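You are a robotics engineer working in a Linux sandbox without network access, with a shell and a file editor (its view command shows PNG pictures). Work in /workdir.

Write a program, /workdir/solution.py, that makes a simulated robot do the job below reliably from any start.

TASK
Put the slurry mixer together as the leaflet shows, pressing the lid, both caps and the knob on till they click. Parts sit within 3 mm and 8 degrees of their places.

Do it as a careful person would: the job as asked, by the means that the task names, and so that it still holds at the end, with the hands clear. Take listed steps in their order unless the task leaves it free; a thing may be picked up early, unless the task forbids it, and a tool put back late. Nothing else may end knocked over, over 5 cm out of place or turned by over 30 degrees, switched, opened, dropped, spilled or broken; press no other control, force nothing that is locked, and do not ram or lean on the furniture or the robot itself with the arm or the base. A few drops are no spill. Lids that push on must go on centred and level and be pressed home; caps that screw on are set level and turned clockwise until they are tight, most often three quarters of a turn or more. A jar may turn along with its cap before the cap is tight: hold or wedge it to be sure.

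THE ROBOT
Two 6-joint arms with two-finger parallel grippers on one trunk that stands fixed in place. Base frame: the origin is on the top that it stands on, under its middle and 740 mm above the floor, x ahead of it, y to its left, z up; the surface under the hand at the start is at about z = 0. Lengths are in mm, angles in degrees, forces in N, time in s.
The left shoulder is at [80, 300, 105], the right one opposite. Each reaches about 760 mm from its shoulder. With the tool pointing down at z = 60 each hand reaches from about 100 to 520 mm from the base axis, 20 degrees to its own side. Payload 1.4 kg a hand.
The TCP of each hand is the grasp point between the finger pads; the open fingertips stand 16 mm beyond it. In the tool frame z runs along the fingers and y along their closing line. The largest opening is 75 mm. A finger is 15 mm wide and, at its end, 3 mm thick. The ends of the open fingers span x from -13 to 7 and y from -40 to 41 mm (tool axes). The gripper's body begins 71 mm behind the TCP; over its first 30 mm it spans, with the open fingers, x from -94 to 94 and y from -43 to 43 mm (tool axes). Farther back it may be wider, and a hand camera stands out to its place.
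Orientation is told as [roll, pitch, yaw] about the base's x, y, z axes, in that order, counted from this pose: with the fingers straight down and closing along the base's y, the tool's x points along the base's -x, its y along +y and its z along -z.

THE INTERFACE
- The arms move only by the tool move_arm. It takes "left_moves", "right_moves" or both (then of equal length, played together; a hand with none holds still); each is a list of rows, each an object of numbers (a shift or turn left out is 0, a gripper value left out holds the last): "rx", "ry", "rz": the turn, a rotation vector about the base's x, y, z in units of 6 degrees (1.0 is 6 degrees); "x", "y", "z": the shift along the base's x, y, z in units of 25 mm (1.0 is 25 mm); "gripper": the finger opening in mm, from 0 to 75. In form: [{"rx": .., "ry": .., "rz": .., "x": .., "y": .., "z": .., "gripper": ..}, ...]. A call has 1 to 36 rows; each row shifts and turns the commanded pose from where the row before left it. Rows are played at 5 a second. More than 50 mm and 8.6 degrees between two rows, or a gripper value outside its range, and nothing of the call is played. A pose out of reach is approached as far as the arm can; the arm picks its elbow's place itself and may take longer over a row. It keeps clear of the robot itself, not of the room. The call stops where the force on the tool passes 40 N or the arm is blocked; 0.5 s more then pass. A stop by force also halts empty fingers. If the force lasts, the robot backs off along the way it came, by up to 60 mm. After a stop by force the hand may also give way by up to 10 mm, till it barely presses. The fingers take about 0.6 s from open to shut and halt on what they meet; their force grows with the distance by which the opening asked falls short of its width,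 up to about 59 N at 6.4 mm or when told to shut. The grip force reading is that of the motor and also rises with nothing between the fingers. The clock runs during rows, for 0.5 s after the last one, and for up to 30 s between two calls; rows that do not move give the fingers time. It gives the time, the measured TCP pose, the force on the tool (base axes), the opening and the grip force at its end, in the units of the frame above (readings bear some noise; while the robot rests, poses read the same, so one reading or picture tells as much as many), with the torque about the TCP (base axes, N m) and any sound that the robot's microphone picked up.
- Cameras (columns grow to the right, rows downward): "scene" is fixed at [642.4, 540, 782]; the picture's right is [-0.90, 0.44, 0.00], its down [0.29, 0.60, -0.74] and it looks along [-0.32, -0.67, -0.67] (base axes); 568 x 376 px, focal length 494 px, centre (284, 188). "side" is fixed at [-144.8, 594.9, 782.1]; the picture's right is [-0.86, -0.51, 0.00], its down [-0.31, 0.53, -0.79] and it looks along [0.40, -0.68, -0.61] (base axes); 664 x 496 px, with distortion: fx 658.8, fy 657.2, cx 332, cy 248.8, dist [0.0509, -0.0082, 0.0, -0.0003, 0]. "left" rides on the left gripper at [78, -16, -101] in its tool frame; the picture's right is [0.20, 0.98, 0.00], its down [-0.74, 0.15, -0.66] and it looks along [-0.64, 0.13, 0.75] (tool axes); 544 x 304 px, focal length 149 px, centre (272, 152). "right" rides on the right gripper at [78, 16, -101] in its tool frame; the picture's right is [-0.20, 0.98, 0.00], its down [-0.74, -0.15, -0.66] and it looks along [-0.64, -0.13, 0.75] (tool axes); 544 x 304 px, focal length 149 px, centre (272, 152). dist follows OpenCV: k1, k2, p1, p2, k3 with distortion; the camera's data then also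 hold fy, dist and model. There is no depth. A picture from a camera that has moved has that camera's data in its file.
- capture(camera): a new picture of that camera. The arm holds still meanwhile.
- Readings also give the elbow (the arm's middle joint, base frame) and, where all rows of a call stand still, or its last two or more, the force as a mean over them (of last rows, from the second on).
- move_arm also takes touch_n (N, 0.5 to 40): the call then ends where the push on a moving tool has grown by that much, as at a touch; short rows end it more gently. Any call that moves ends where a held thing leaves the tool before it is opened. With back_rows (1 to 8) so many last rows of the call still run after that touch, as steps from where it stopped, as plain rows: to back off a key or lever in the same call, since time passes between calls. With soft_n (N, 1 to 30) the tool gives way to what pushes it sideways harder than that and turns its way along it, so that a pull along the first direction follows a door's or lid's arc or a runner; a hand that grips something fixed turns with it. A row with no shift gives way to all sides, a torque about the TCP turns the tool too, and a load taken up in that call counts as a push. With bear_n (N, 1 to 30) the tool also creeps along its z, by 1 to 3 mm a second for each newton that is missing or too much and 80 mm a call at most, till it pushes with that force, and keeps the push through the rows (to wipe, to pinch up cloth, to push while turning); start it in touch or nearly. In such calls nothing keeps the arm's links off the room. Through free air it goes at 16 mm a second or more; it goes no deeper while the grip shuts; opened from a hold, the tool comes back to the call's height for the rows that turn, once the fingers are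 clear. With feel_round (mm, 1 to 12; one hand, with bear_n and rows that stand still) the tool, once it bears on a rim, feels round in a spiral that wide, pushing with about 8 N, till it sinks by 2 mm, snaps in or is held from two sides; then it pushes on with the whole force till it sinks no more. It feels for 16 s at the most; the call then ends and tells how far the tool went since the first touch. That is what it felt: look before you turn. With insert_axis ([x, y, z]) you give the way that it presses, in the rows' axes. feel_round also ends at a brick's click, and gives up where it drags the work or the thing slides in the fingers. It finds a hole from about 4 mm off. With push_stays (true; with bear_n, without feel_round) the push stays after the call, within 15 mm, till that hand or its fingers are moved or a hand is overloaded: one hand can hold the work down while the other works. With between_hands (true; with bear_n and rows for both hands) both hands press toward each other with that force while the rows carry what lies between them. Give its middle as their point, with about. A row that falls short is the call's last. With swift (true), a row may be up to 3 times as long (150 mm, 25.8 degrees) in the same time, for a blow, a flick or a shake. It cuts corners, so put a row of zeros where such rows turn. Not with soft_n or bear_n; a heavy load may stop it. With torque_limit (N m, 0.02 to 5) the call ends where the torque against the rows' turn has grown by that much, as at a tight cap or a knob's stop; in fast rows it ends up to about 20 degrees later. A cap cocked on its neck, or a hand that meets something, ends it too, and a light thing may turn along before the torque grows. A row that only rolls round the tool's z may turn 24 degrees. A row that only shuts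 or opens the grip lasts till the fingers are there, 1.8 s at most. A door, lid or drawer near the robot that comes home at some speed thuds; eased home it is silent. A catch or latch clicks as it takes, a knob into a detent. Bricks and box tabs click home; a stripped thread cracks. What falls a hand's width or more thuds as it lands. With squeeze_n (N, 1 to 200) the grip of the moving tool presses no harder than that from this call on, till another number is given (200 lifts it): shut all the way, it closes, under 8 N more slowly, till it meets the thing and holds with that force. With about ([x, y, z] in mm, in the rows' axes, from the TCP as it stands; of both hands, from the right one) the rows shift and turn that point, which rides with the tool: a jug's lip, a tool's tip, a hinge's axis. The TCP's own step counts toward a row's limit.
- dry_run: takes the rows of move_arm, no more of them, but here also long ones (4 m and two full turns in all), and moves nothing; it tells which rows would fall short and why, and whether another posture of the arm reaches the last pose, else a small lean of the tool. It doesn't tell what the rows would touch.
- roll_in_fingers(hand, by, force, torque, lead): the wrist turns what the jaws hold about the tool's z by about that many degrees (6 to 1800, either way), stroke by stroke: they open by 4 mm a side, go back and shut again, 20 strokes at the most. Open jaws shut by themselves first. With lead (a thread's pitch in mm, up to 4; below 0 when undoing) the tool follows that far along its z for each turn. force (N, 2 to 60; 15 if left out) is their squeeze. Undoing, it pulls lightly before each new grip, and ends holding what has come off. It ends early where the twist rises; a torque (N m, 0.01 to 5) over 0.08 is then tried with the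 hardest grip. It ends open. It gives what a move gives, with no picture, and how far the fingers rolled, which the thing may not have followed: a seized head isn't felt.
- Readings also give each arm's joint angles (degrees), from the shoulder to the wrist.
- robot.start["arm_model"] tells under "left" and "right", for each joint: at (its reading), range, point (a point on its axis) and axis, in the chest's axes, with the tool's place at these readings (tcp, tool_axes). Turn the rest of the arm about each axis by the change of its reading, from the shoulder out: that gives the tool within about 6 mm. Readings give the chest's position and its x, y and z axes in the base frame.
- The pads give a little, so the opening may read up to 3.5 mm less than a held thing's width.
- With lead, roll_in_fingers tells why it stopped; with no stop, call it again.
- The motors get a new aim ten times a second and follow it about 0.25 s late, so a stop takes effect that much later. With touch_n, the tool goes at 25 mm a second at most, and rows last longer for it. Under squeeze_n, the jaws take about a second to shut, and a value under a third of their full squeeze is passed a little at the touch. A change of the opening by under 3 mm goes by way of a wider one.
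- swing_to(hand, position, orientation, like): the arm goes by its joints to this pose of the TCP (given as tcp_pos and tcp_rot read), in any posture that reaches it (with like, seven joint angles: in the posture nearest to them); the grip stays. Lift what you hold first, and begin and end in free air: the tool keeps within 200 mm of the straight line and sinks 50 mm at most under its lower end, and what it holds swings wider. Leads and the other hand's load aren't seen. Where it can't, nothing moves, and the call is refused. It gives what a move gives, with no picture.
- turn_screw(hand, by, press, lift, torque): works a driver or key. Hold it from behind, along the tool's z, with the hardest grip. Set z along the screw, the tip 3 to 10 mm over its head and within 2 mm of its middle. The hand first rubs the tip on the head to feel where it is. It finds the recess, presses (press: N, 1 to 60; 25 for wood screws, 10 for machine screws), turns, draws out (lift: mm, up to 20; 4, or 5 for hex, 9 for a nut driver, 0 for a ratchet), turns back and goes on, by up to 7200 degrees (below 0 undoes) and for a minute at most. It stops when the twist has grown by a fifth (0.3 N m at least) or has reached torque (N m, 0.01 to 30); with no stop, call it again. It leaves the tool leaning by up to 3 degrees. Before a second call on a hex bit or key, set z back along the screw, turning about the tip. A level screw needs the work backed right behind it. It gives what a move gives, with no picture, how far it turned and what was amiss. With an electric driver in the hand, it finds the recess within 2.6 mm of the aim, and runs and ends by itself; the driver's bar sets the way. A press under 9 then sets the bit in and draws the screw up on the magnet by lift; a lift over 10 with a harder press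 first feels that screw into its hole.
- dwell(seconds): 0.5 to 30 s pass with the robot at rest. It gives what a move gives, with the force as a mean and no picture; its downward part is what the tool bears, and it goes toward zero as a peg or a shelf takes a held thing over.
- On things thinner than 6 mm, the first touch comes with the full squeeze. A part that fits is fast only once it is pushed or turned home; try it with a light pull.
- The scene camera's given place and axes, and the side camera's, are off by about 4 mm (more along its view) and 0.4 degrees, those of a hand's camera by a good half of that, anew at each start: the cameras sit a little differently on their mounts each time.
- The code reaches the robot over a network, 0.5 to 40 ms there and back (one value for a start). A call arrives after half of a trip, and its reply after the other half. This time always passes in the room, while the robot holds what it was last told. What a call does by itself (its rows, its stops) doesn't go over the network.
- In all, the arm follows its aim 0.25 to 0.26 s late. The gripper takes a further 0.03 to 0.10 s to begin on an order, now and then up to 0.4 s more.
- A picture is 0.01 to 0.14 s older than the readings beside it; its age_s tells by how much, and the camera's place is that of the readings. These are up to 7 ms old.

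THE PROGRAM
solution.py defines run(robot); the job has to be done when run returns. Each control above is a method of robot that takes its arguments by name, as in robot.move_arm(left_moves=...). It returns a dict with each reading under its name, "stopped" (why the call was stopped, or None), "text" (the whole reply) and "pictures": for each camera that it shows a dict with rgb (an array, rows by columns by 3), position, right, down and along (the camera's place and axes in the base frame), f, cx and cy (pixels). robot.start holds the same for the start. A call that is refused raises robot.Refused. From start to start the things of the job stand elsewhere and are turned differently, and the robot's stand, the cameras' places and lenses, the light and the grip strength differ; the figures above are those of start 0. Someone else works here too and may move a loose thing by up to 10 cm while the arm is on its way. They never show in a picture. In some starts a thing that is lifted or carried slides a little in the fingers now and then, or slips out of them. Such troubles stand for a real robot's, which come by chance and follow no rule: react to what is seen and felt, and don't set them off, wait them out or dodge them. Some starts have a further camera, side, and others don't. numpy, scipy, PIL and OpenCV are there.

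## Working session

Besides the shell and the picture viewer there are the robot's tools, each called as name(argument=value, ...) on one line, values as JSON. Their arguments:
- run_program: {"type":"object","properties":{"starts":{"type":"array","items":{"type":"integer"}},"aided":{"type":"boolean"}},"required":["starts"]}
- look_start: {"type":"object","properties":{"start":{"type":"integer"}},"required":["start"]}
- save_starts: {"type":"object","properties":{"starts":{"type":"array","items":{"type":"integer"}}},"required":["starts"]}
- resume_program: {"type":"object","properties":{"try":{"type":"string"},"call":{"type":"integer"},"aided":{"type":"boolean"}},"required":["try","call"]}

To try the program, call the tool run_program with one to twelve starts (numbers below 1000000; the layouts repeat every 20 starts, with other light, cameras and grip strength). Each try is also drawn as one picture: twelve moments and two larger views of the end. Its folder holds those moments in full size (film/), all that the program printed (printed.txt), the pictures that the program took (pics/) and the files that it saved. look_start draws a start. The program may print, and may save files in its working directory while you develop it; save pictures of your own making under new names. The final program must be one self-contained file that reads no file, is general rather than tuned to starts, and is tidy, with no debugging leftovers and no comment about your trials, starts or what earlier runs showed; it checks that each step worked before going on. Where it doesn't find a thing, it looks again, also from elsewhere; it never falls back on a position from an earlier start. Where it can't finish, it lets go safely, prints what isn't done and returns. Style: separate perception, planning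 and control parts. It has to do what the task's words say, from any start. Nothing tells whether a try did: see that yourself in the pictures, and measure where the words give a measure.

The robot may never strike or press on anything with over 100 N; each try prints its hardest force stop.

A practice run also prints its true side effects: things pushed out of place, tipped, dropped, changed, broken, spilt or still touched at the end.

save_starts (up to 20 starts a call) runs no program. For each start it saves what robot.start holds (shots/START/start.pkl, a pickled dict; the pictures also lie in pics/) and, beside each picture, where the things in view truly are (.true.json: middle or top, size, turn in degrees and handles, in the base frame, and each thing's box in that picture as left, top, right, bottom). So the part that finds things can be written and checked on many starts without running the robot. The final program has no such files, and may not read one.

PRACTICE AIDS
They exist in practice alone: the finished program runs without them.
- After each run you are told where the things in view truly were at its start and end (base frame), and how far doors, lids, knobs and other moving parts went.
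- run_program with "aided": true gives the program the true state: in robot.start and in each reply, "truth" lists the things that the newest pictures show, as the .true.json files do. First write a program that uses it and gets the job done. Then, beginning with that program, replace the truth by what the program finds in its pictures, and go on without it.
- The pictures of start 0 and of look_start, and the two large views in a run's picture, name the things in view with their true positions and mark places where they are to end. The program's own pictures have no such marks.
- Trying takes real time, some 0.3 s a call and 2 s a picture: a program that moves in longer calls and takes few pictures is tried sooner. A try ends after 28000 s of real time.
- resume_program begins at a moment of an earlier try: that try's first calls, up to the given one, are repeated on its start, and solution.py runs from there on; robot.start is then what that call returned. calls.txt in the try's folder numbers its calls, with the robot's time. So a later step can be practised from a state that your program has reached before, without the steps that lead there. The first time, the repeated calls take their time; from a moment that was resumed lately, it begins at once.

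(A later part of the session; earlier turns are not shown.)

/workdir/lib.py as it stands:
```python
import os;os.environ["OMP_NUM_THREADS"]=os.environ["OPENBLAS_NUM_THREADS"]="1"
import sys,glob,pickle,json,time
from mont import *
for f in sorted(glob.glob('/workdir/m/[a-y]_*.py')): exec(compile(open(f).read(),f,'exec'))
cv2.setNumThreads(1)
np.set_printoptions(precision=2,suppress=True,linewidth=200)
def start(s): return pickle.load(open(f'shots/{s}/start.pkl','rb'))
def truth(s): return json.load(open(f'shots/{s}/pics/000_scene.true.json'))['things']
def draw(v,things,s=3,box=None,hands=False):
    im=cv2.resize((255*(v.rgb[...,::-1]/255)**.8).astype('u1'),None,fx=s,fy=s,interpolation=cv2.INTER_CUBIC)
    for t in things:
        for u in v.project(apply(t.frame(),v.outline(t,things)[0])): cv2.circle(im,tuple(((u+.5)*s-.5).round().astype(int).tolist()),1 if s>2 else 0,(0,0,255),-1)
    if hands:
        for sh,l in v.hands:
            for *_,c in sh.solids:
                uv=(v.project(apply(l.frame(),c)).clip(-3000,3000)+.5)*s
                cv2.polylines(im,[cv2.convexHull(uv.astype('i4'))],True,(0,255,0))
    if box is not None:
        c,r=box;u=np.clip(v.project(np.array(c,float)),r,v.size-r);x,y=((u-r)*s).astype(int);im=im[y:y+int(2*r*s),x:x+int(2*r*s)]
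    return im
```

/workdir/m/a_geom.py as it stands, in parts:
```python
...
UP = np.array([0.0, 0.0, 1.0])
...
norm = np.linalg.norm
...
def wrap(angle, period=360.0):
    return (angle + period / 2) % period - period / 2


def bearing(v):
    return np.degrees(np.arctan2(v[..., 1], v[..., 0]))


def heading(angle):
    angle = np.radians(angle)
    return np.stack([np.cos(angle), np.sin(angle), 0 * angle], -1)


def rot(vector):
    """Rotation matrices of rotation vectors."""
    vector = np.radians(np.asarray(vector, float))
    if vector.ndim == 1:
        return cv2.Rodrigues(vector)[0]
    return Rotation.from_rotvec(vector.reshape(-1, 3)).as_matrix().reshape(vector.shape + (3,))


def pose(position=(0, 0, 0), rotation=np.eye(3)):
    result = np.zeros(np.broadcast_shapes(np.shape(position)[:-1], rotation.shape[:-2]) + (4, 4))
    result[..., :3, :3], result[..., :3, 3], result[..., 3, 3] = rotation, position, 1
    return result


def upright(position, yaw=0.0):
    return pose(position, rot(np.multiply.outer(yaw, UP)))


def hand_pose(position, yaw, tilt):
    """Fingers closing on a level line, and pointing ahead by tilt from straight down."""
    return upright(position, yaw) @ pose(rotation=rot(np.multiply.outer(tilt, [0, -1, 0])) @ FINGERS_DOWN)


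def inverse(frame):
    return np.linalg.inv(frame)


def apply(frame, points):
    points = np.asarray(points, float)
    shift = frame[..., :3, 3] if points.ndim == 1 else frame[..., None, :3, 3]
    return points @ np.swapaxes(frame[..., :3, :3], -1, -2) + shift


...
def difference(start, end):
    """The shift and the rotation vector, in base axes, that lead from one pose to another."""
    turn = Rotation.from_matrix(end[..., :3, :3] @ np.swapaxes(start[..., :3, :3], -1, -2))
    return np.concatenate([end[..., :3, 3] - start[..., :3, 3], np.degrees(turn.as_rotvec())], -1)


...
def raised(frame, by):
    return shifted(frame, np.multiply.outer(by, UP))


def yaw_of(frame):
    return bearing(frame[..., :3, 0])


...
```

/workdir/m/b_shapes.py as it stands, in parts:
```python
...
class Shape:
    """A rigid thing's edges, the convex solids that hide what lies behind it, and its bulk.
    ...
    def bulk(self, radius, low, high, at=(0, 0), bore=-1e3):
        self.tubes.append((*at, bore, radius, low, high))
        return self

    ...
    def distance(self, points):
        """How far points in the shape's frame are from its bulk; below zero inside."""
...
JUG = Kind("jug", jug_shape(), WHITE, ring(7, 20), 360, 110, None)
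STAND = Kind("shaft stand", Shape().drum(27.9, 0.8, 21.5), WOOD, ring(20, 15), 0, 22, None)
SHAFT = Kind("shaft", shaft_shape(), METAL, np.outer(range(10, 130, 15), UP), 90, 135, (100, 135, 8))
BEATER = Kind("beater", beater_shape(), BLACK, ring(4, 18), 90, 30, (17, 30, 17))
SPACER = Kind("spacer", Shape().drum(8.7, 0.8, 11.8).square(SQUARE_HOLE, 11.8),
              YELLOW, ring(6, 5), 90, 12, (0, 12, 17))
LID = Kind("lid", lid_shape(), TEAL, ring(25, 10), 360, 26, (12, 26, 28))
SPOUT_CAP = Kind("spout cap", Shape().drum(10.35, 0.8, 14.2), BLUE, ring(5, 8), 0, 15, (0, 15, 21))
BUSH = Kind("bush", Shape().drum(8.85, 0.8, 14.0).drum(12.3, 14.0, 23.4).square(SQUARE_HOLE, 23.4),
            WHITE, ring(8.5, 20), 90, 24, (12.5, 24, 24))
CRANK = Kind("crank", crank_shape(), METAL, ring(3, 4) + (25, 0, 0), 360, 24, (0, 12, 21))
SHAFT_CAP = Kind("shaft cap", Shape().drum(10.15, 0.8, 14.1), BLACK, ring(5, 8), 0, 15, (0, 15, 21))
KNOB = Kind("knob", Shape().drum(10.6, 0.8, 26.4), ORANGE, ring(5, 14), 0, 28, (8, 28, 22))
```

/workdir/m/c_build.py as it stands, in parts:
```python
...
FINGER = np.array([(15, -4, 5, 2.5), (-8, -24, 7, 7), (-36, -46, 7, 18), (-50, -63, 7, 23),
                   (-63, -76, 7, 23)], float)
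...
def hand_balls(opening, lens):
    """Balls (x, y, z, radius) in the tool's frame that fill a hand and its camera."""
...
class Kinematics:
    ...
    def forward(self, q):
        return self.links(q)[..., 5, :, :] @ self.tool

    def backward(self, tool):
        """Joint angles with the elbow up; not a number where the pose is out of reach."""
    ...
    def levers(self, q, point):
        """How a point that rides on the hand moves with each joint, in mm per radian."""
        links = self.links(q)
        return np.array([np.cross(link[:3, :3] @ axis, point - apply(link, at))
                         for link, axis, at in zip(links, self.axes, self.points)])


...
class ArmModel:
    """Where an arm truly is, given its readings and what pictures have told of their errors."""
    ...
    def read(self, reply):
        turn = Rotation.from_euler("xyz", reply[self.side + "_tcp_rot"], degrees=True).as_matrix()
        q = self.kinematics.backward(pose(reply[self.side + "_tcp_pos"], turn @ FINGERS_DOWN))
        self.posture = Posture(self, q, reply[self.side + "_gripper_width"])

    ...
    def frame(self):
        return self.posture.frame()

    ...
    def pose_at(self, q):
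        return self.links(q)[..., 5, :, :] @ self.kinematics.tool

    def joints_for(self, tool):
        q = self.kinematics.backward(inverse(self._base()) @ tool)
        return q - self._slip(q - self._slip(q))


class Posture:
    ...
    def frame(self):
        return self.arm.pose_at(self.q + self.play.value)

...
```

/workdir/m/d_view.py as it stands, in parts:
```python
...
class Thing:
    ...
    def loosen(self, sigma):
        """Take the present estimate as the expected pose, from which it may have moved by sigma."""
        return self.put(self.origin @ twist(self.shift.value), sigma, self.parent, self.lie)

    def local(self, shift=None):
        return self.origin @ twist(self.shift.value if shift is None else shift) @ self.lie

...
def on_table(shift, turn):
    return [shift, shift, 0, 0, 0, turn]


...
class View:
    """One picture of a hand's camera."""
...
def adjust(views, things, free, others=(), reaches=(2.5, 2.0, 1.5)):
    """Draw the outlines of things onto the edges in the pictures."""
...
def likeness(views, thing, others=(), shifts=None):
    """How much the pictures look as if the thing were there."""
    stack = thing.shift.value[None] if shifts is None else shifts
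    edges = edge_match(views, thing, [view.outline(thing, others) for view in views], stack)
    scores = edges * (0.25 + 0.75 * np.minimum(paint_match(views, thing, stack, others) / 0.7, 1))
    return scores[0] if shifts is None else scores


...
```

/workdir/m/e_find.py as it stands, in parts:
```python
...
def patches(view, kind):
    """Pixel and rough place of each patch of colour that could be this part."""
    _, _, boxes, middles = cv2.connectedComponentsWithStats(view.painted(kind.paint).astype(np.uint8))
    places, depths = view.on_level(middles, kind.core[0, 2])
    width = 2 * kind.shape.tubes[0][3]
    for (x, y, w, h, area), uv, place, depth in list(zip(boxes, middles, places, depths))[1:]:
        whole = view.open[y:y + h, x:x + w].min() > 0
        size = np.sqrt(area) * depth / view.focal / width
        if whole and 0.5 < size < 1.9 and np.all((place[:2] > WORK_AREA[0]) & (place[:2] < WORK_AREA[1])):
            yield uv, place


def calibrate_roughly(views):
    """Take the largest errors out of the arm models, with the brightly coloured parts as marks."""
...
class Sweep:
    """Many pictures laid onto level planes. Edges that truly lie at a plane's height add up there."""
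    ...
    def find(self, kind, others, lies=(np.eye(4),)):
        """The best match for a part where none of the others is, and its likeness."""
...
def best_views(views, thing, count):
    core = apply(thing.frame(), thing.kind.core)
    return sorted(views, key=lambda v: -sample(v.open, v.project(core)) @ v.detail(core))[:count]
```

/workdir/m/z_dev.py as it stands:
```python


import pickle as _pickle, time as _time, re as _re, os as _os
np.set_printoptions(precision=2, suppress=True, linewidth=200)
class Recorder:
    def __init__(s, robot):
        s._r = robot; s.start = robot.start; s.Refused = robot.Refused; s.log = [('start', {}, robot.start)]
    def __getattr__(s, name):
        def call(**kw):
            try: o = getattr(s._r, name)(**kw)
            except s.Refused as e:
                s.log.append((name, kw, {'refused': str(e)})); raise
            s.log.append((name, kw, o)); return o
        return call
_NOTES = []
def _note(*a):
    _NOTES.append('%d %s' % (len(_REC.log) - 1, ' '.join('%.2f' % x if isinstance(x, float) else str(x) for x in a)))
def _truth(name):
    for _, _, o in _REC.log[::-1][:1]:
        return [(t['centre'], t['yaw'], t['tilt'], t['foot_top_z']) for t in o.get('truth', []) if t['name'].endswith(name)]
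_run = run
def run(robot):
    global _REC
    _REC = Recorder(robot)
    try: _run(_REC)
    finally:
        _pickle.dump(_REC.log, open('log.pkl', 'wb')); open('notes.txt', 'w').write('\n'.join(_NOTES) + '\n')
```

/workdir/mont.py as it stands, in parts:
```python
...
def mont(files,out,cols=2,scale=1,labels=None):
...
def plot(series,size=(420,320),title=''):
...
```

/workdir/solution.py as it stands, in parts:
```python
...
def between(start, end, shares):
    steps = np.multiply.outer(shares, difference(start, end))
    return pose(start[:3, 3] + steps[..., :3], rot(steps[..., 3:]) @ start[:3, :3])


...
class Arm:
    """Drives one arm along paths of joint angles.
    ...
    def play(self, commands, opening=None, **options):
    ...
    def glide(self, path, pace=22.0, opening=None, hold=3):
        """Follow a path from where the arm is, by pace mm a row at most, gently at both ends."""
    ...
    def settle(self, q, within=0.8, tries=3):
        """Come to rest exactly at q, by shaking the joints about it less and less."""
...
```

```bash
cd /workdir && grep -h -E "down|again" runs/008_start*/notes.txt | head -16; cat >> lib.py <<'E'
TK=[JUG,STAND,BEATER,SPACER,BEATER,BUSH,CRANK,LID,SHAFT_CAP,KNOB,SPOUT_CAP]
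def tposes(T):
    out=[]
    for k,t in zip(TK,T):
        c=np.array(t['centre'])*[1,1,0]
        if k is JUG or k is CRANK: c=c-20*heading(t['yaw'])
        out.append((k,c,t['yaw']))
    return out
def logviews(run,n=99):
    L=pickle.load(open(run+'/log.pkl','rb'));S=L[0][2];A={h:ArmModel(S,h) for h in('left','right')};V=[]
    for name,kw,o in L[1:]:
        if name=='move_arm': A['left' if 'left_moves' in kw else 'right'].read(o)
        if name=='capture' and kw['camera'] in A and len(V)<n:
            h=kw['camera'];V.append(View(A[h],o['pictures'][h],A['left' if h=='right' else 'right']))
    return S,A,V
def rigid(P,Q):
    P=np.array(P)[:,:2];Q=np.array(Q)[:,:2];w=np.ones(len(P))
    for i in range(10):
        p=w@P/w.sum();q=w@Q/w.sum();a=np.angle(np.sum(w*((Q-q)@[1,1j])*np.conj((P-p)@[1,1j])));T=upright((*q,0),np.degrees(a))@pose((*-p,0))
        r=apply(T,np.c_[P,0*w])[:,:2]-Q;w=1/(1+norm(r,axis=1)**2)
    return T,r
E
cat > t11.py <<'E'
from lib import *
for run in sys.argv[1:]:
    t0=time.time();S,A,V=logviews(run);TP=tposes(S['truth'])
    calibrate_roughly(V);t1=time.time()
    rough=[v.frame() for v in V]
    things=[];sc=[]
    errs=[e for a in A.values() for e in a.errors]+[v.posture.play for v in V]
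    for kinds in ([LID,KNOB,SPOUT_CAP,SPACER,STAND,BEATER,BEATER],[JUG,SHAFT_CAP,BUSH,CRANK]):
        sw=Sweep(V)
        for k in kinds:
            s,t=sw.find(k,things);things.append(t.loosen(on_table(5,10)));sc.append(s)
        adjust(V,things,errs+[t.shift for t in things],reaches=(4,3,2,1.5))
    Q=[min([p for p in TP if p[0] is t.kind],key=lambda p:norm(p[1]-t.position)) for t in things]
    T,r=rigid([t.position for t in things],[q[1] for q in Q])
    d=np.array([difference(f,v.frame()) for f,v in zip(rough,V)])
    print(run,'t %.0f %.0f'%(t1-t0,time.time()-t1),'gauge',T[:2,3],round(yaw_of(T),1),'rough',d.mean(0),d.std(0))
    sw=Sweep(V) if os.environ.get('ALT') else None
    for t,s,q,e in zip(things,sc,Q,r):
        print('  %-12s %.2f %.2f'%(t.kind.name,s,likeness(best_views(V,t,6),t,things)),e,round(wrap(yaw_of(T@t.frame())-q[2],t.kind.period or 1e-9),1),'alt %.2f'%sw.find(t.kind,things)[0] if sw else '')
    for a in A.values(): print(*[e.value for e in a.errors])
mont([draw(v,things,1) for v in V],'v/a.png',3)
E
ALT=1 python3 t11.py runs/008_start0 runs/008_start5 runs/008_start8
```

```text
69 down [ 0.05 -0.11  0.01 -0.29  0.12  0.18] [ 0.76  0.58  1.    0.25 -0.35 -0.17]
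70 again [-0.   -0.07 -0.01 -0.09  0.13  0.2 ] [ 0.36 -0.02  0.6   0.13 -0.18 -0.23]
74 down [ 0.19  0.31 -0.43  0.29  0.14  0.24] [ 0.58  1.01  0.1   0.02  0.22 -0.08]
75 again [ 0.3   0.38 -0.47  0.25  0.19  0.16] [ 0.98  1.51  0.   -0.06  0.19  0.06]
79 down [-0.11  0.25 -0.38  0.24 -0.16  0.05] [ 0.64  0.12  0.4   0.09  0.17 -0.06]
80 again [-0.1  -0.03  0.05 -0.02 -0.16  0.06] [-0.06 -0.18 -0.1   0.14  0.09 -0.06]
84 down [-0.06  0.38  0.07  0.08 -0.03  0.04] [ 0.31 -0.09 -2.9  -0.37  0.37 -0.08]
85 again [-0.03  0.15  0.16 -0.02 -0.1  -0.07] [-0.09 -0.09 -1.9  -0.21  0.23  0.08]
69 down [ 0.07  0.05 -0.08 -0.05  0.12  0.11] [ 0.36  0.38  0.3   0.02 -0.1  -0.09]
70 again [ 0.14  0.03 -0.06 -0.05  0.1   0.09] [ 0.06  0.68  0.3   0.02 -0.1   0.01]
74 down [ 0.05  0.6  -0.43  0.43  0.13  0.12] [ 0.58  0.01 -1.9  -0.02  0.62 -0.12]
75 again [ 0.02 -0.01  0.23 -0.04  0.09  0.01] [-0.52 -0.09 -1.3  -0.06  0.19 -0.04]
79 down [ 0.26  0.16 -0.42  0.15  0.13  0.19] [ 0.04  1.62  1.3   0.05 -0.08  0.02]
80 again [-0.01  0.11  0.2   0.1   0.01  0.13] [-0.66 -0.38 -2.   -0.14  0.38 -0.12]
84 down [ 0.22  0.35 -0.59  0.57 -0.    0.23] [-1.09  1.21  0.4  -0.14  0.27  0.04]
85 again [-0.11 -0.27  0.44 -0.49 -0.    0.05] [ 0.61 -0.29 -0.1   0.28 -0.19 -0.15]
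runs/008_start0 t 1 33 gauge [ 2.29 -0.42] 0.2 rough [ 0.11 -0.03 -0.58 -0.    0.02 -0.07] [1.31 1.12 0.74 0.22 0.22 0.11]
  lid          0.67 0.72 [0.23 0.27] 0.5 alt 0.09
  knob         0.82 0.85 [ 0.1 -0.1] -0.0 alt 0.09
  spout cap    0.73 0.76 [-0.11 -0.04] 0.0 alt 0.08
  spacer       0.63 0.72 [0.13 0.23] 1.4 alt 0.19
  shaft stand  0.67 0.76 [-0.16 -0.72] 0.0 alt 0.33
  beater       0.62 0.65 [-0.07 -0.  ] 0.0 alt 0.12
  beater       0.61 0.64 [ 0.   -0.01] -0.1 alt 0.12
  jug          0.52 0.52 [-0.22 -0.01] 0.3 alt 0.10
  shaft cap    0.78 0.78 [ 0.29 -0.2 ] -0.0 alt 0.26
  bush         0.65 0.65 [0.16 0.32] 2.0 alt 0.24
  crank        0.57 0.57 [-0.4   0.08] -0.1 alt 0.29
[ 1.82  0.35 -2.27  0.11 -1.12 -0.01] [ 0.01  0.63  0.05  0.03 -0.5  -0.13] [0.07 0.03 0.32] [-0.32  2.34  0.78 -0.02  0.01  0.02]
[ 3.89 -0.69 -2.14  0.18 -0.82 -0.23] [-0.31 -0.34  0.65  1.1  -1.26 -0.02] [0.3  0.01 0.36] [ 0.67  1.   -2.38 -0.16  0.03 -0.02]
runs/008_start5 t 1 35 gauge [-2.85  4.68] -0.3 rough [-4.05  6.48  2.27 -1.41 -0.71  0.11] [2.72 6.45 6.12 1.14 0.43 0.18]
  lid          0.39 0.73 [0.45 0.47] -0.4 alt 0.08
  knob         0.73 0.78 [ 0.38 -0.02] -0.0 alt 0.08
  spout cap    0.55 0.76 [-0.02  0.04] -0.0 alt 0.07
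  spacer       0.47 0.65 [-0.32  0.55] 7.6 alt 0.19
  shaft stand  0.60 0.77 [-0.18 -0.14] -0.0 alt 0.41
  beater       0.53 0.64 [0.39 0.15] 0.4 alt 0.07
  beater       0.53 0.64 [ 0.28 -0.2 ] 0.1 alt 0.07
  jug          0.58 0.59 [-0.13 -0.42] 0.3 alt 0.09
  shaft cap    0.84 0.84 [-0.56  0.69] -0.0 alt 0.26
  bush         0.56 0.58 [-0.55 -0.27] -3.7 alt 0.20
  crank        0.63 0.64 [ 0.01 -0.52] 0.5 alt 0.26
[ 4.33 -0.17 -0.96  0.2  -0.42  0.15] [-0.19 -0.26  0.02  0.71 -0.46  2.24] [0.23 0.12 0.34] [-0.19  0.81  0.54 -0.04 -0.02 -0.13]
[ 0.48 -2.72 -0.6   0.05 -0.99  0.14] [ 0.19  0.19  0.34 -1.58  0.75  0.68] [ 0.21 -0.03  0.3 ] [ 1.64  1.2   0.62 -0.18  0.09  0.01]
runs/008_start8 t 1 38 gauge [-2.16  3.28] -1.0 rough [-8.74  5.42  5.44 -0.91 -1.73 -0.02] [1.56 1.3  5.37 0.24 0.12 0.29]
  lid          0.34 0.57 [ 0.14 -0.14] 163.6 alt 0.08
  knob         0.79 0.84 [-0.04 -0.35] -0.0 alt 0.08
  spout cap    0.46 0.77 [-0.33  0.14] -0.0 alt 0.07
  spacer       0.55 0.70 [-0.01  0.07] -8.8 alt 0.18
  shaft stand  0.40 0.69 [-0.08 -0.33] 0.0 alt 0.30
  beater       0.57 0.65 [0.4  0.31] 0.3 alt 0.13
  beater       0.50 0.66 [-0.19 -0.53] -0.4 alt 0.13
  jug          0.59 0.59 [0.15 0.38] -0.4 alt 0.08
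  shaft cap    0.81 0.85 [-0.31  0.38] -0.0 alt 0.24
  bush         0.62 0.65 [ 0.04 -0.08] 6.1 alt 0.21
  crank        0.47 0.56 [0.21 0.16] -0.2 alt 0.31
[ 5.78 -3.38 -0.52  0.36 -1.01  0.47] [-0.62  0.11  0.17  1.62  0.89 -0.64] [0.18 0.21 0.54] [ 1.91 -0.52 -3.34  0.01  0.   -0.07]
[-7.99 -2.13  0.48 -0.13 -0.76  0.24] [ 0.32  0.35 -0.06 -3.93 -1.63 -2.28] [ 0.15 -0.13  0.26] [ 0.51 -0.52  0.11 -0.12  0.18  0.  ]
```

```bash
cd /workdir && python3 - <<'E'
s=open('m/e_find.py').read()
s=s.replace("""        size = np.sqrt(area) * depth / view.focal / width
        if whole and 0.5 < size < 1.9 and""","""        size = np.sqrt(area * depth / norm(place - view.frame()[:3, 3])) * depth / view.focal / width
        if whole and 0.55 < size < 1.1 + kind.height / 80 and""")
open('m/e_find.py','w').write(s)
E
cat > m/g_plan.py <<'E'
# ======================================================================
# Planning: free space, paths, grasps and viewpoints
# ======================================================================

MAST = Shape().bulk(50, 0, 85).bulk(16, 0, 2000)        # the camera post on the base's origin
PAD = np.array([-2.0, 0.0, 10.0])                       # where fingertips hold a part, in the tool's frame


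def gap_to_bar(points, start, end):
    bar = (end - start)[..., None, :]
    points = points - start[..., None, :]
    share = (np.sum(points * bar, -1) / np.sum(bar * bar, -1)).clip(0, 1)
    return norm(points - share[..., None] * bar, axis=-1)


def arm_balls(arm, q, tool_balls):
    """Centres and radii of balls that fill the hand (these first) and the arm, for a stack of postures."""
    links = arm.links(q)
    _, shoulder, elbow, fore, wrist, _ = arm.kinematics.points
    centres = np.concatenate([apply(links[:, 5] @ arm.kinematics.tool, tool_balls[:, :3]),
                              apply(links[:, 3], [wrist + (58, 0, 0)]),
                              apply(links[:, 2], np.linspace(fore, elbow + (50, 0, 60), 5)),
                              apply(links[:, 1], np.linspace(elbow, shoulder, 6))], 1)
    return centres, np.r_[tool_balls[:, 3], [42.0] * 12]


class Space:
    """The room that an arm has, with the things and the other arm where they now are."""

    def __init__(self, scene, arm, opening=None, ignore=(), other_at=None):
        self.arm, self.fence = arm, scene.fence
        other = scene.other(arm)
        self.hand = hand_balls(arm.opening if opening is None else opening, arm.mount[:3, 3])
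        things = [t for t in scene.things if t not in ignore]
        self.obstacles = [(t.shape, inverse(t.frame())) for t in things if t.parent is not arm]
        loads = [np.c_[apply(t.local(), t.shape.samples[::3, :3]), abs(t.shape.samples[::3, 6]) * 0]
                 for t in things if t.parent is arm]
        self.balls = np.concatenate([self.hand, *loads])
        other_at = other.q[None] if other_at is None else other_at
        centres, radii = arm_balls(other, other_at, hand_balls(other.opening, other.mount[:3, 3]))
        self.other = centres.reshape(-1, 3), np.tile(radii, len(other_at))

    def clearance(self, q):
        """Distance to the nearest thing, for a stack of postures; -99 where the robot itself is in the way."""
        result = np.full(len(q), -99.0)
        able = self.arm.kinematics.room(q) > 2.5
        if not able.any():
            return result
        centres, radii = arm_balls(self.arm, q[able], self.balls)
        hand, foot = centres[:, :len(self.hand)], self.arm.kinematics.foot
        body = np.minimum(gap_to_bar(hand, centres[:, -1], centres[:, -6]), gap_to_bar(hand, foot, foot + 110 * UP))
        robot = (body - self.hand[:, 3]).min(1) - 48
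        robot = np.minimum(robot, (MAST.distance(centres) - radii).min(1) - 4)
        big = radii > 10
        for k in np.flatnonzero(cdist(centres[:, 0], self.other[0]).min(1) < 300):
            apart = cdist(centres[k], self.other[0]) - radii[:, None] - self.other[1]
            robot[k] = min(robot[k], apart.min() - 28)
        centres, radii = centres[:, :-6], radii[:-6]
        gaps = [(self.fence - centres[..., 0]) * 0.87 + centres[..., 2] * 0.5,
                np.where(radii > 5, centres[..., 2], centres[..., 2] * 2 + 25)]
        gaps += [shape.distance(apply(into, centres)) for shape, into in self.obstacles]
        result[able] = np.where(robot > 0, (np.min(gaps, 0) - radii).min(1), -99)
        return result

    def slack(self, path, margin):
        """By how much a path keeps more than the margin, which shrinks toward ends that are near things."""
        gaps = self.clearance(path)
        tips = self.arm.pose_at(path)[:, :3, 3]
        needs = [max(gaps[end], 0) - 2 + 0.15 * norm(tips - tips[end], axis=1) for end in (0, -1)]
        leaving = np.minimum.accumulate(gaps < 0) & (norm(tips - tips[0], axis=1) < 25)
        return np.min(gaps - np.minimum(np.min(needs, 0), margin), where=~leaving, initial=99)

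    def paths(self, goal):
        """Free paths from where the arm is, the shortest first."""
        random, start = np.random.default_rng(0), self.arm.q
        lift = np.array([0, -0.25, -1, 0, 0, 0])
        routes = [[start, goal]]
        for a, b in itertools.product((0, 8, 16, 28, 42, 60), repeat=2):
            routes.append([start, start + a * lift, goal + b * lift, goal])
        for _ in range(120):
            vias = [end + random.uniform(0, 60) * lift + random.normal(size=6) * (8, 10, 6, 12, 12, 25)
                    for end in (start, goal)]
            routes.append([start, *np.clip(vias, *(self.arm.kinematics.limits + (4, -4)).T), goal])
        routes.sort(key=lambda route: norm(np.diff(route, axis=0), axis=1).sum())
        for margin, route in itertools.product((28, 14), routes):
            legs = [np.linspace(a, b, int(norm((b - a) * (1, 1, 1, 0.7, 0.6, 0.4)) / 2) + 2)
                    for a, b in zip(route, route[1:])]
            path = np.concatenate(legs)
            if self.slack(np.r_[path[::5], path[-1:]], margin) > 0 and self.slack(path, margin) > 0:
                yield path


def grasps_of(kind):
    """Hand poses in a part's frame, and their tilts."""
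    yaws, tilts = (a.ravel() for a in np.meshgrid(np.arange(0, 360, 7.5), np.arange(-25, 56, 5)))
    across = abs(wrap(yaws, 180))       # zero when the fingers close along the part's y
    if kind is SHAFT:
        keep = yaws % 90 == 0
    elif kind is BEATER:
        keep = abs(yaws % 90 - 45) <= 15
    elif kind is CRANK:
        keep = across <= 30
    else:
        keep = across >= 0
    frames = hand_pose((0, 0, 0), yaws[keep], tilts[keep]) @ pose(-PAD)
    tips = apply(frames, [(FINGER[0, 1], 0, 16), (FINGER[0, 2], 0, 16)])[..., 2].min(1)
    return raised(frames, kind.waist[0] + 2.5 - tips), tilts[keep]


def ease(space, frames, lifts):
    """How comfortably the hand can stand at each of these poses and at some heights above them."""
    arm, scores = space.arm, []
    for lift in lifts:
        q = arm.joints_for(raised(frames, lift))
        gap, room = space.clearance(q), arm.kinematics.room(q)
        strain = abs(np.nan_to_num(q[:, 4:] - (90, 0))) @ (0.06, 0.02)
        scores.append(np.where(gap > 1, 1.5 * gap.clip(max=12) + 0.6 * room.clip(max=12) - strain, -np.inf))
    return np.min(scores, 0)


def viewpoints(space, points, beside=None, distance=170):
    """Postures from which the hand's camera sees these points well, the best first.

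    With `beside`, a camera's place, the view is wanted across that camera's line of sight.
    """
    arm, middle, random, count = space.arm, np.mean(points, 0), np.random.default_rng(0), 6000
    toward, dip = random.uniform(0, 360, count), random.uniform(*((15, 40) if beside is not None else (45, 75)), count)
    far = distance * random.uniform(0.9, 1.6, count)
    eyes = middle + far[:, None] * (np.outer(heading(dip)[:, 1], UP) - heading(toward) * heading(dip)[:, :1])
    frames = hand_pose(eyes, toward + random.uniform(-65, 65, count), random.uniform(-5, 45, count))
    frames = frames @ pose(-arm.mount[:3, 3])
    seen = apply(inverse(frames @ arm.mount), points)
    right, down = np.moveaxis(seen[..., :2] / seen[..., 2:].clip(1), -1, 0)
    shown = np.all((abs(right) < 1.45) & (abs(down) < 0.85) & (down < 0.9 * abs(right) - 0.4), 1)
    q = arm.joints_for(frames)
    cost = far / distance + 0.002 * abs(q - arm.q).max(1)
    if beside is not None:
        cost += 0.01 * abs(abs(wrap(toward - bearing(middle - beside), 180)) - 75)
    picks = np.flatnonzero(shown & (arm.kinematics.room(q) > 4))
    picks = picks[np.argsort(cost[picks])]
    for first in range(0, len(picks), 30):
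        batch = q[picks[first:first + 30]]
        yield from batch[(space.clearance(batch) > 25) & (arm.pose_at(batch)[:, 2, 3] > 85)]


E
cat > t12.py <<'E'
from lib import *
L=pickle.load(open('runs/006_start9/log.pkl','rb'));S=start(9);A={h:ArmModel(S,h) for h in('left','right')};arm=A['right']
D=[(e[1],e[2]['text']) for e in L if e[0]=='dry'];Q=np.array([d[0] for d in D]);Y=np.array([0 if 'every row' in t else 2 if 'another posture' in t else 1 for q,t in D])
hb=hand_balls(0,arm.mount[:3,3]);c,r=arm_balls(arm,Q,hb);hand=c[:,:len(hb)];foot=arm.kinematics.foot
body=np.minimum(gap_to_bar(hand,c[:,-1],c[:,-6]),gap_to_bar(hand,foot,foot+110*UP))-hb[:,3]
cam=body[:,-1];rest=body[:,:-1].min(1);mast=(MAST.distance(c)-r).min(1)
for n,f,o in [('cam',cam,(rest>50)&(mast>15)),('rest',rest,(cam>52)&(mast>15)),('mast',mast,(cam>52)&(rest>50))]:
    print(n,'ok',np.sort(f[o&(Y==0)])[:14].round(),'\n bad',np.sort(f[o&(Y==1)])[-16:].round())
o=[e for e in L if e[0]=='move'][-1][5]
for a in A.values(): a.read(o)
(c1,r1),(c2,r2)=[arm_balls(a,a.q[None],hand_balls(a.opening,a.mount[:3,3])) for a in A.values()]
d=cdist(c1[0],c2[0])-r1[:,None]-r2;print(d.min(),np.unravel_index(d.argmin(),d.shape),d.shape)
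E
python3 t12.py
```

```text
cam ok [37. 42. 42. 43. 45. 45. 46. 47. 48. 49. 50. 50. 51. 52.] 
 bad [ 33.  37.  38.  41.  41.  43.  45.  46.  46.  61.  71.  79.  87. 107. 126. 134.]
rest ok [44. 46. 50. 53. 54. 54. 55. 56. 56. 56. 57. 59. 60. 61.] 
 bad [36. 38. 39. 40. 40. 44. 44. 49. 49. 51. 56. 64. 68. 76. 78. 90.]
mast ok [-27. -16.  -8.  -4.  -0.   2.   3.   3.   4.   5.   7.   7.   8.   8.] 
 bad [-28. -25. -23. -23. -19. -16. -15. -13.  -4.  17.  20.  80.  86. 116. 141. 215.]
9.94284466710144 (np.int64(110), np.int64(110)) (122, 122)
```

```bash
cd /workdir && sed -i 's/min(1) - 48/min(1) - 50/; s/apart.min() - 28/apart.min() - 22/; /big = radii > 10/d' m/g_plan.py && cat > src/q2.py <<'E'
def run(robot):
    a=Arm(robot,ArmModel(robot.start,'right'));m=a.model
    T=m.frame();up=hand_pose(T[:3,3]*(1,1,0)+235*UP,0,24)
    a.glide(m.joints_for(between(T,up,np.linspace(0,1,8))))
    rng=np.random.default_rng(0);W=np.array([0,0,0,1,1,0.])
    for r in (260,380):
        T=hand_pose(a.kinematics.foot+r*heading(-5)+175*UP,-5,24)
        a.glide(np.linspace(m.q,m.joints_for(T),20));a.settle(m.joints_for(T),tries=1)
        for name,sw in [('d32',[0,*(np.linspace(0.8, 0.2, 32) * (-1) ** (np.arange(32) // 2)),0]),('d16',[0,*(np.linspace(0.85, 0.35, 16) * (-1) ** (np.arange(16) // 2)),0]),
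              ('f20',[0,*(np.linspace(1.3, 0.4, 20) * (-1) ** (np.arange(20))),0]),('back',[-1,-1,-1,0,.5,.5,.5,.5,.5,.5,0]),('slow',[-1,-1,-1,0,.1,.2,.3,.4,.45,.5,.5,.5,.5,.5,0])]:
            E=[]
            for k in range(6):
                q=m.q+rng.uniform(-.4,.4,6)*W
                a.play(q+a.middle+np.outer(sw,a.SHAKE*W));E.append(np.r_[m.q-q,difference(m.pose_at(q),m.frame())[:3]])
            _note(r,name,np.mean(E,0),np.std(E,0,ddof=1))
        for name in ('glide','arc'):
            E=[]
            for k in range(4):
                a.glide([m.joints_for(raised(T,12))]);a.glide([m.joints_for(T)],pace=3);T0=m.frame()
                if name=='glide': q=m.joints_for(raised(T0,-7))
                else: q=m.q+np.array([0,np.degrees(7/r),0,0,0,0])
                a.glide([q],pace=1.5);_note(r,name,m.q-q,difference(m.pose_at(q),m.frame())[:3])
E
cat m/[a-y]_*.py src/q2.py m/z_dev.py > solution.py
```

```text
(no output)
```

run_program(starts=[8], aided=true)

```text
start 8: the program ran to its end; ended at 431 s after 113 calls; force stops 0; side effects: none; picture: runs/009_start8/film.png
truly, at the start (base frame, mm): mixer jug middle [373.0, -123.0, 55.0], turned 75.0 degrees; square shaft middle [467.0, 46.0, 81.0], turned -90.0 degrees; wire beater middle [120.0, 3.0, 15.0], turned 97.0 degrees; beater spacer middle [399.0, 31.0, 6.0], turned -78.0 degrees; wire beater middle [130.0, -106.0, 15.0], turned -17.0 degrees; shaft bush middle [273.0, -140.0, 12.0], turned -56.0 degrees; mixer crank middle [125.0, -196.0, 12.0], turned 40.0 degrees; mixer lid middle [343.0, -288.0, 13.0], turned 95.0 degrees; shaft cap middle [214.0, -136.0, 8.0], turned 180.0 degrees; crank knob middle [239.0, 48.0, 14.0], turned -177.0 degrees; spout cap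 middle [233.0, -235.0, 8.0], turned -179.0 degrees; broccoli crown middle [386.0, 279.0, 29.0], turned -146.0 degrees; broccoli crown middle [386.0, 207.0, 29.0], turned -99.0 degrees; pineapple chunk middle [312.0, 279.0, 18.0], turned -177.0 degrees; pineapple chunk middle [313.0, 206.0, 18.0], turned -130.0 degrees; vegetable board middle [314.0, 207.0, 5.0], turned -90.0 degrees
truly, at the end (base frame, mm): mixer jug middle [373.0, -123.0, 55.0], turned 75.0 degrees; square shaft middle [467.0, 46.0, 81.0], turned -90.0 degrees; wire beater middle [120.0, 3.0, 15.0], turned 97.0 degrees; beater spacer middle [399.0, 31.0, 6.0], turned -78.0 degrees; wire beater middle [130.0, -106.0, 15.0], turned -17.0 degrees; shaft bush middle [273.0, -140.0, 12.0], turned -56.0 degrees; mixer crank middle [125.0, -196.0, 12.0], turned 40.0 degrees; mixer lid middle [343.0, -288.0, 13.0], turned 95.0 degrees; shaft cap middle [214.0, -136.0, 8.0], turned 180.0 degrees; crank knob middle [239.0, 48.0, 14.0], turned -177.0 degrees; spout cap middle [233.0, -235.0, 8.0], turned -179.0 degrees; broccoli crown middle [386.0, 279.0, 29.0], turned -146.0 degrees; broccoli crown middle [386.0, 207.0, 29.0], turned -99.0 degrees; pineapple chunk middle [312.0, 279.0, 18.0], turned -177.0 degrees; pineapple chunk middle [313.0, 206.0, 18.0], turned -130.0 degrees; vegetable board middle [314.0, 207.0, 5.0], turned -90.0 degrees
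```

```bash
cd /workdir && cat runs/009_start8/notes.txt
```

```text
9 260 d32 [ 0.   -0.    0.03 -0.15 -0.18  0.    0.59  0.48  0.03] [0.14 0.05 0.07 0.29 0.09 0.06 1.1  0.68 0.19]
15 260 d16 [ 0.03 -0.02  0.07 -0.4  -0.2  -0.01  1.45  0.57  0.16] [0.08 0.05 0.09 0.17 0.09 0.06 0.94 0.42 0.43]
21 260 f20 [-0.04  0.    0.04 -0.05 -0.21 -0.02  0.13  0.43 -0.16] [0.06 0.07 0.08 0.08 0.17 0.07 0.24 0.46 0.18]
27 260 back [ 0.   -0.02  0.1  -0.57 -0.28  0.    2.03  0.63  0.31] [0.06 0.06 0.14 0.08 0.19 0.04 0.57 0.65 0.55]
33 260 slow [-0.06  0.01  0.03 -0.57 -0.42 -0.01  2.23  0.68  0.75] [0.08 0.07 0.09 0.17 0.12 0.06 0.84 0.35 0.4 ]
36 260 glide [-0.2  -0.25  0.64 -0.29 -0.   -0.  ] [-1.3 -0.8 -2.1]
39 260 glide [-0.16 -0.18  0.22 -0.14  0.02  0.04] [-0.4 -0.7 -0.3]
42 260 glide [-0.11 -0.27  0.06  0.11 -0.   -0.01] [-1.  -0.4  0.7]
45 260 glide [-0.16 -0.36  0.06  0.11 -0.03 -0.06] [-1.1 -0.6  1.1]
48 260 arc [-0.23 -0.09 -0.08  0.12 -0.01 -0.03] [-0.45 -1.03  0.66]
51 260 arc [-0.18 -0.21 -0.04  0.01  0.01  0.02] [-0.21 -0.83  1.09]
54 260 arc [-0.05 -0.19 -0.01  0.06  0.02  0.04] [-0.45 -0.23  0.79]
57 260 arc [-0.15  0.32 -0.18  0.11  0.02  0.05] [ 0.41 -0.74 -0.53]
65 380 d32 [-0.01 -0.02  0.27 -0.65 -0.19  0.    1.8   0.31 -0.59] [0.09 0.06 0.26 0.3  0.12 0.03 0.73 0.77 1.02]
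71 380 d16 [ 0.01 -0.01  0.41 -0.98 -0.13  0.01  2.6   0.22 -0.97] [0.09 0.05 0.11 0.08 0.04 0.05 0.64 0.58 0.57]
77 380 f20 [-0.01 -0.01  0.41 -0.63 -0.1  -0.01  1.08  0.11 -1.41] [0.07 0.05 0.23 0.17 0.11 0.04 0.95 0.56 1.4 ]
83 380 back [ 0.01 -0.    0.22 -1.01 -0.26 -0.01  3.21  0.52  0.35] [0.11 0.05 0.21 0.19 0.27 0.08 0.92 0.33 1.07]
89 380 slow [-0.01 -0.01  0.19 -1.23 -0.31  0.01  3.93  0.5   1.41] [0.08 0.06 0.09 0.24 0.15 0.05 0.68 0.44 0.77]
92 380 glide [-0.13 -0.09  1.21 -1.02 -0.07  0.06] [-0.2 -0.6 -4.9]
95 380 glide [-0.03 -0.2   1.23 -1.03  0.03  0.06] [-0.3 -0.2 -4.3]
98 380 glide [-0.09 -0.05  1.09 -0.94  0.    0.01] [-0.1 -0.6 -4.6]
101 380 glide [ 0.01 -0.15  1.44 -1.19  0.    0.01] [-0.3  0.1 -5.6]
104 380 arc [-0.01 -0.52  0.78 -0.42  0.04  0.08] [-1.51  0.   -0.46]
107 380 arc [-0.13 -0.88  0.88 -0.45  0.03  0.07] [-2.15 -0.7   1.33]
110 380 arc [-0.07 -0.41  0.76 -0.31  0.02  0.03] [-1.81 -0.3  -1.16]
113 380 arc [-0.07  0.12  0.14  0.08 -0.03 -0.07] [-0.74 -0.4  -1.57]
```

```bash
cd /workdir && cat > t13.py <<'E'
from lib import *
L=pickle.load(open(sys.argv[1]+'/log.pkl','rb'));m=ArmModel(L[0][2],'right');K=m.kinematics
C=K.forward(m.q);B=[];T=[];Q=[]
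for name,kw,o in L[1:]:
    if name!='move_arm' or 'right_moves' not in kw: continue
    for r in kw['right_moves']:
        C=pose(C[:3,3]+25*np.array([r[k] for k in 'xyz']),rot([6*r['r'+k] for k in 'xyz'])@C[:3,:3])
    m.read(o);p=K.forward(m.q)[:3,3];ax=np.array([l[:3,:3]@a for l,a in zip(K.links(m.q),K.axes)])
    tau=K.levers(m.q,p)@o['right_ft_force']/1000+ax@o['right_wrist_torque']
    B.append(K.backward(C)-m.q);T.append(-np.degrees(tau/[80,80,80,10,10,10]));Q.append(m.q)
B=np.array(B);T=np.array(T);n=np.arange(len(B))
mont([plot([(n,B[:,j]),(n,T[:,j]),(n,B[:,j]-T[:,j])],(800,300),f'j{j+1} blue believed red torque green diff') for j in range(6)],'v/a.png',2)
E
python3 t13.py runs/009_start8
```

```text
(no output)
```

View /workdir/v/a.png

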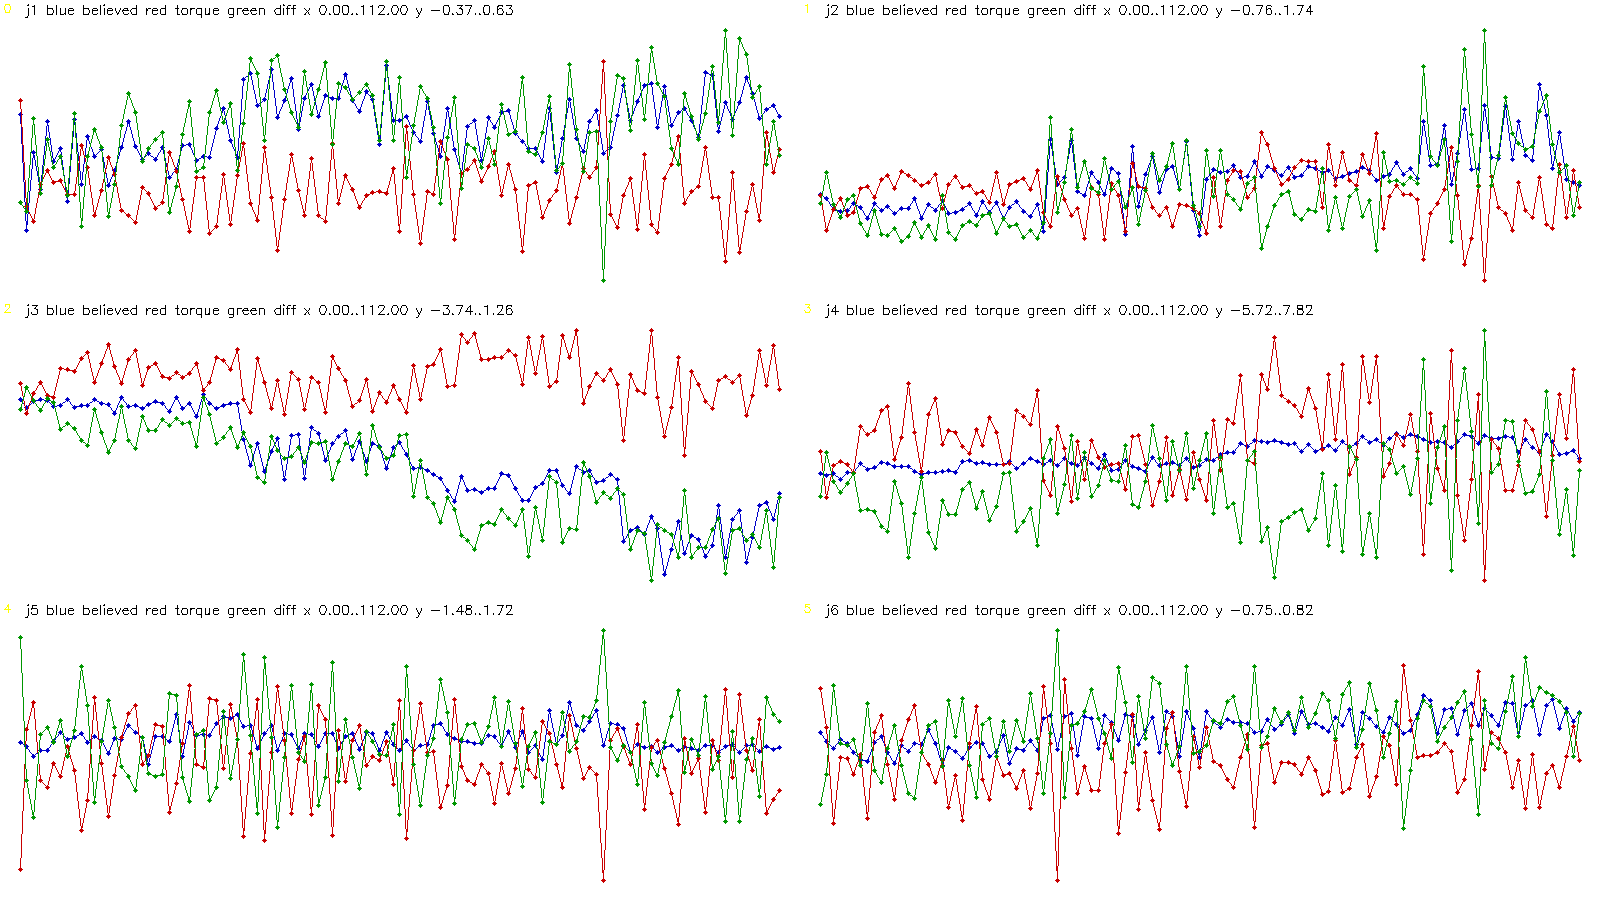

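```bash
cd /workdir && head -c 900 runs/009_start8/calls.txt; cat > t14.py <<'E'
from lib import *
L=pickle.load(open(sys.argv[1]+'/log.pkl','rb'))
ims=[]
for dec in (9,3,2):
  m=ArmModel(L[0][2],'right');K=m.kinematics
  C=K.forward(m.q);B=[];tt=[];t0=0
  for name,kw,o in L[1:]:
    if name!='move_arm' or 'right_moves' not in kw: continue
    for r in kw['right_moves']:
        r={k:round(v,dec) for k,v in r.items()}
        C=pose(C[:3,3]+25*np.array([r[k] for k in 'xyz']),rot([6*r['r'+k] for k in 'xyz'])@C[:3,:3])
    m.read(o);B.append(difference(K.forward(m.q),C));tt.append((len(kw['right_moves']),round(o['time']-t0,1)));t0=o['time']
  B=np.array(B);n=np.arange(len(B))
  ims+=[plot([(n,B[:,j]) for j in J],(800,300),str(dec)) for J in((0,1,2),(3,4,5))]
print(tt[:60])
mont(ims,'v/a.png',2)
E
python3 t14.py runs/009_start8
```

```text
1 3.2 s move_arm
2 6.3 s move_arm
3 13.6 s move_arm
4 21.0 s move_arm
5 28.3 s move_arm
6 35.6 s move_arm
7 43.0 s move_arm
8 50.3 s move_arm
9 57.6 s move_arm
10 61.8 s move_arm
11 65.9 s move_arm
12 70.0 s move_arm
13 74.2 s move_arm
14 78.3 s move_arm
15 82.4 s move_arm
16 87.4 s move_arm
17 92.3 s move_arm
18 97.2 s move_arm
19 102.2 s move_arm
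20 107.1 s move_arm
21 112.0 s move_arm
22 114.8 s move_arm
23 117.5 s move_arm
24 120.2 s move_arm
25 123.0 s move_arm
26 125.7 s move_arm
27 128.4 s move_arm
28 132.0 s move_arm
29 135.5 s move_arm
30 139.0 s move_arm
31 142.6 s move_arm
32 146.1 s move_arm
33 149.6 s move_arm
34 152.2 s move_arm
35 154.9 s move_arm
36 158.1 s move_arm
37 160.6 s move_arm
38 163.3 s move_arm
39 166.4 s move_arm
40 168.8 s move_arm
41 171.5 s move_arm
42 174.7 s move_arm
43 177.0 s move_arm
44 179.7 s move_arm
45 182.8 s move_arm
46 185.2 s move_arm
47 187.9 [(13, 3.2), (13, 3.1), (34, 7.3), (34, 7.4), (34, 7.3), (34, 7.3), (34, 7.4), (34, 7.3), (34, 7.3), (18, 4.2), (18, 4.1), (18, 4.1), (18, 4.2), (18, 4.1), (18, 4.1), (22, 5.0), (22, 4.9), (22, 4.9), (22, 5.0), (22, 4.9), (22, 4.9), (11, 2.8), (11, 2.7), (11, 2.7), (11, 2.8), (11, 2.7), (11, 2.7), (15, 3.6), (15, 3.5), (15, 3.5), (15, 3.6), (15, 3.5), (15, 3.5), (10, 2.6), (11, 2.7), (13, 3.2), (10, 2.5), (11, 2.7), (13, 3.1), (9, 2.4), (11, 2.7), (13, 3.2), (9, 2.3), (11, 2.7), (13, 3.1), (9, 2.4), (11, 2.7), (13, 3.2), (9, 2.3), (13, 3.1), (13, 3.2), (9, 2.3), (12, 2.9), (13, 3.3), (9, 2.3), (13, 3.1), (13, 3.2), (14, 3.3), (34, 7.3), (34, 7.4)]
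```

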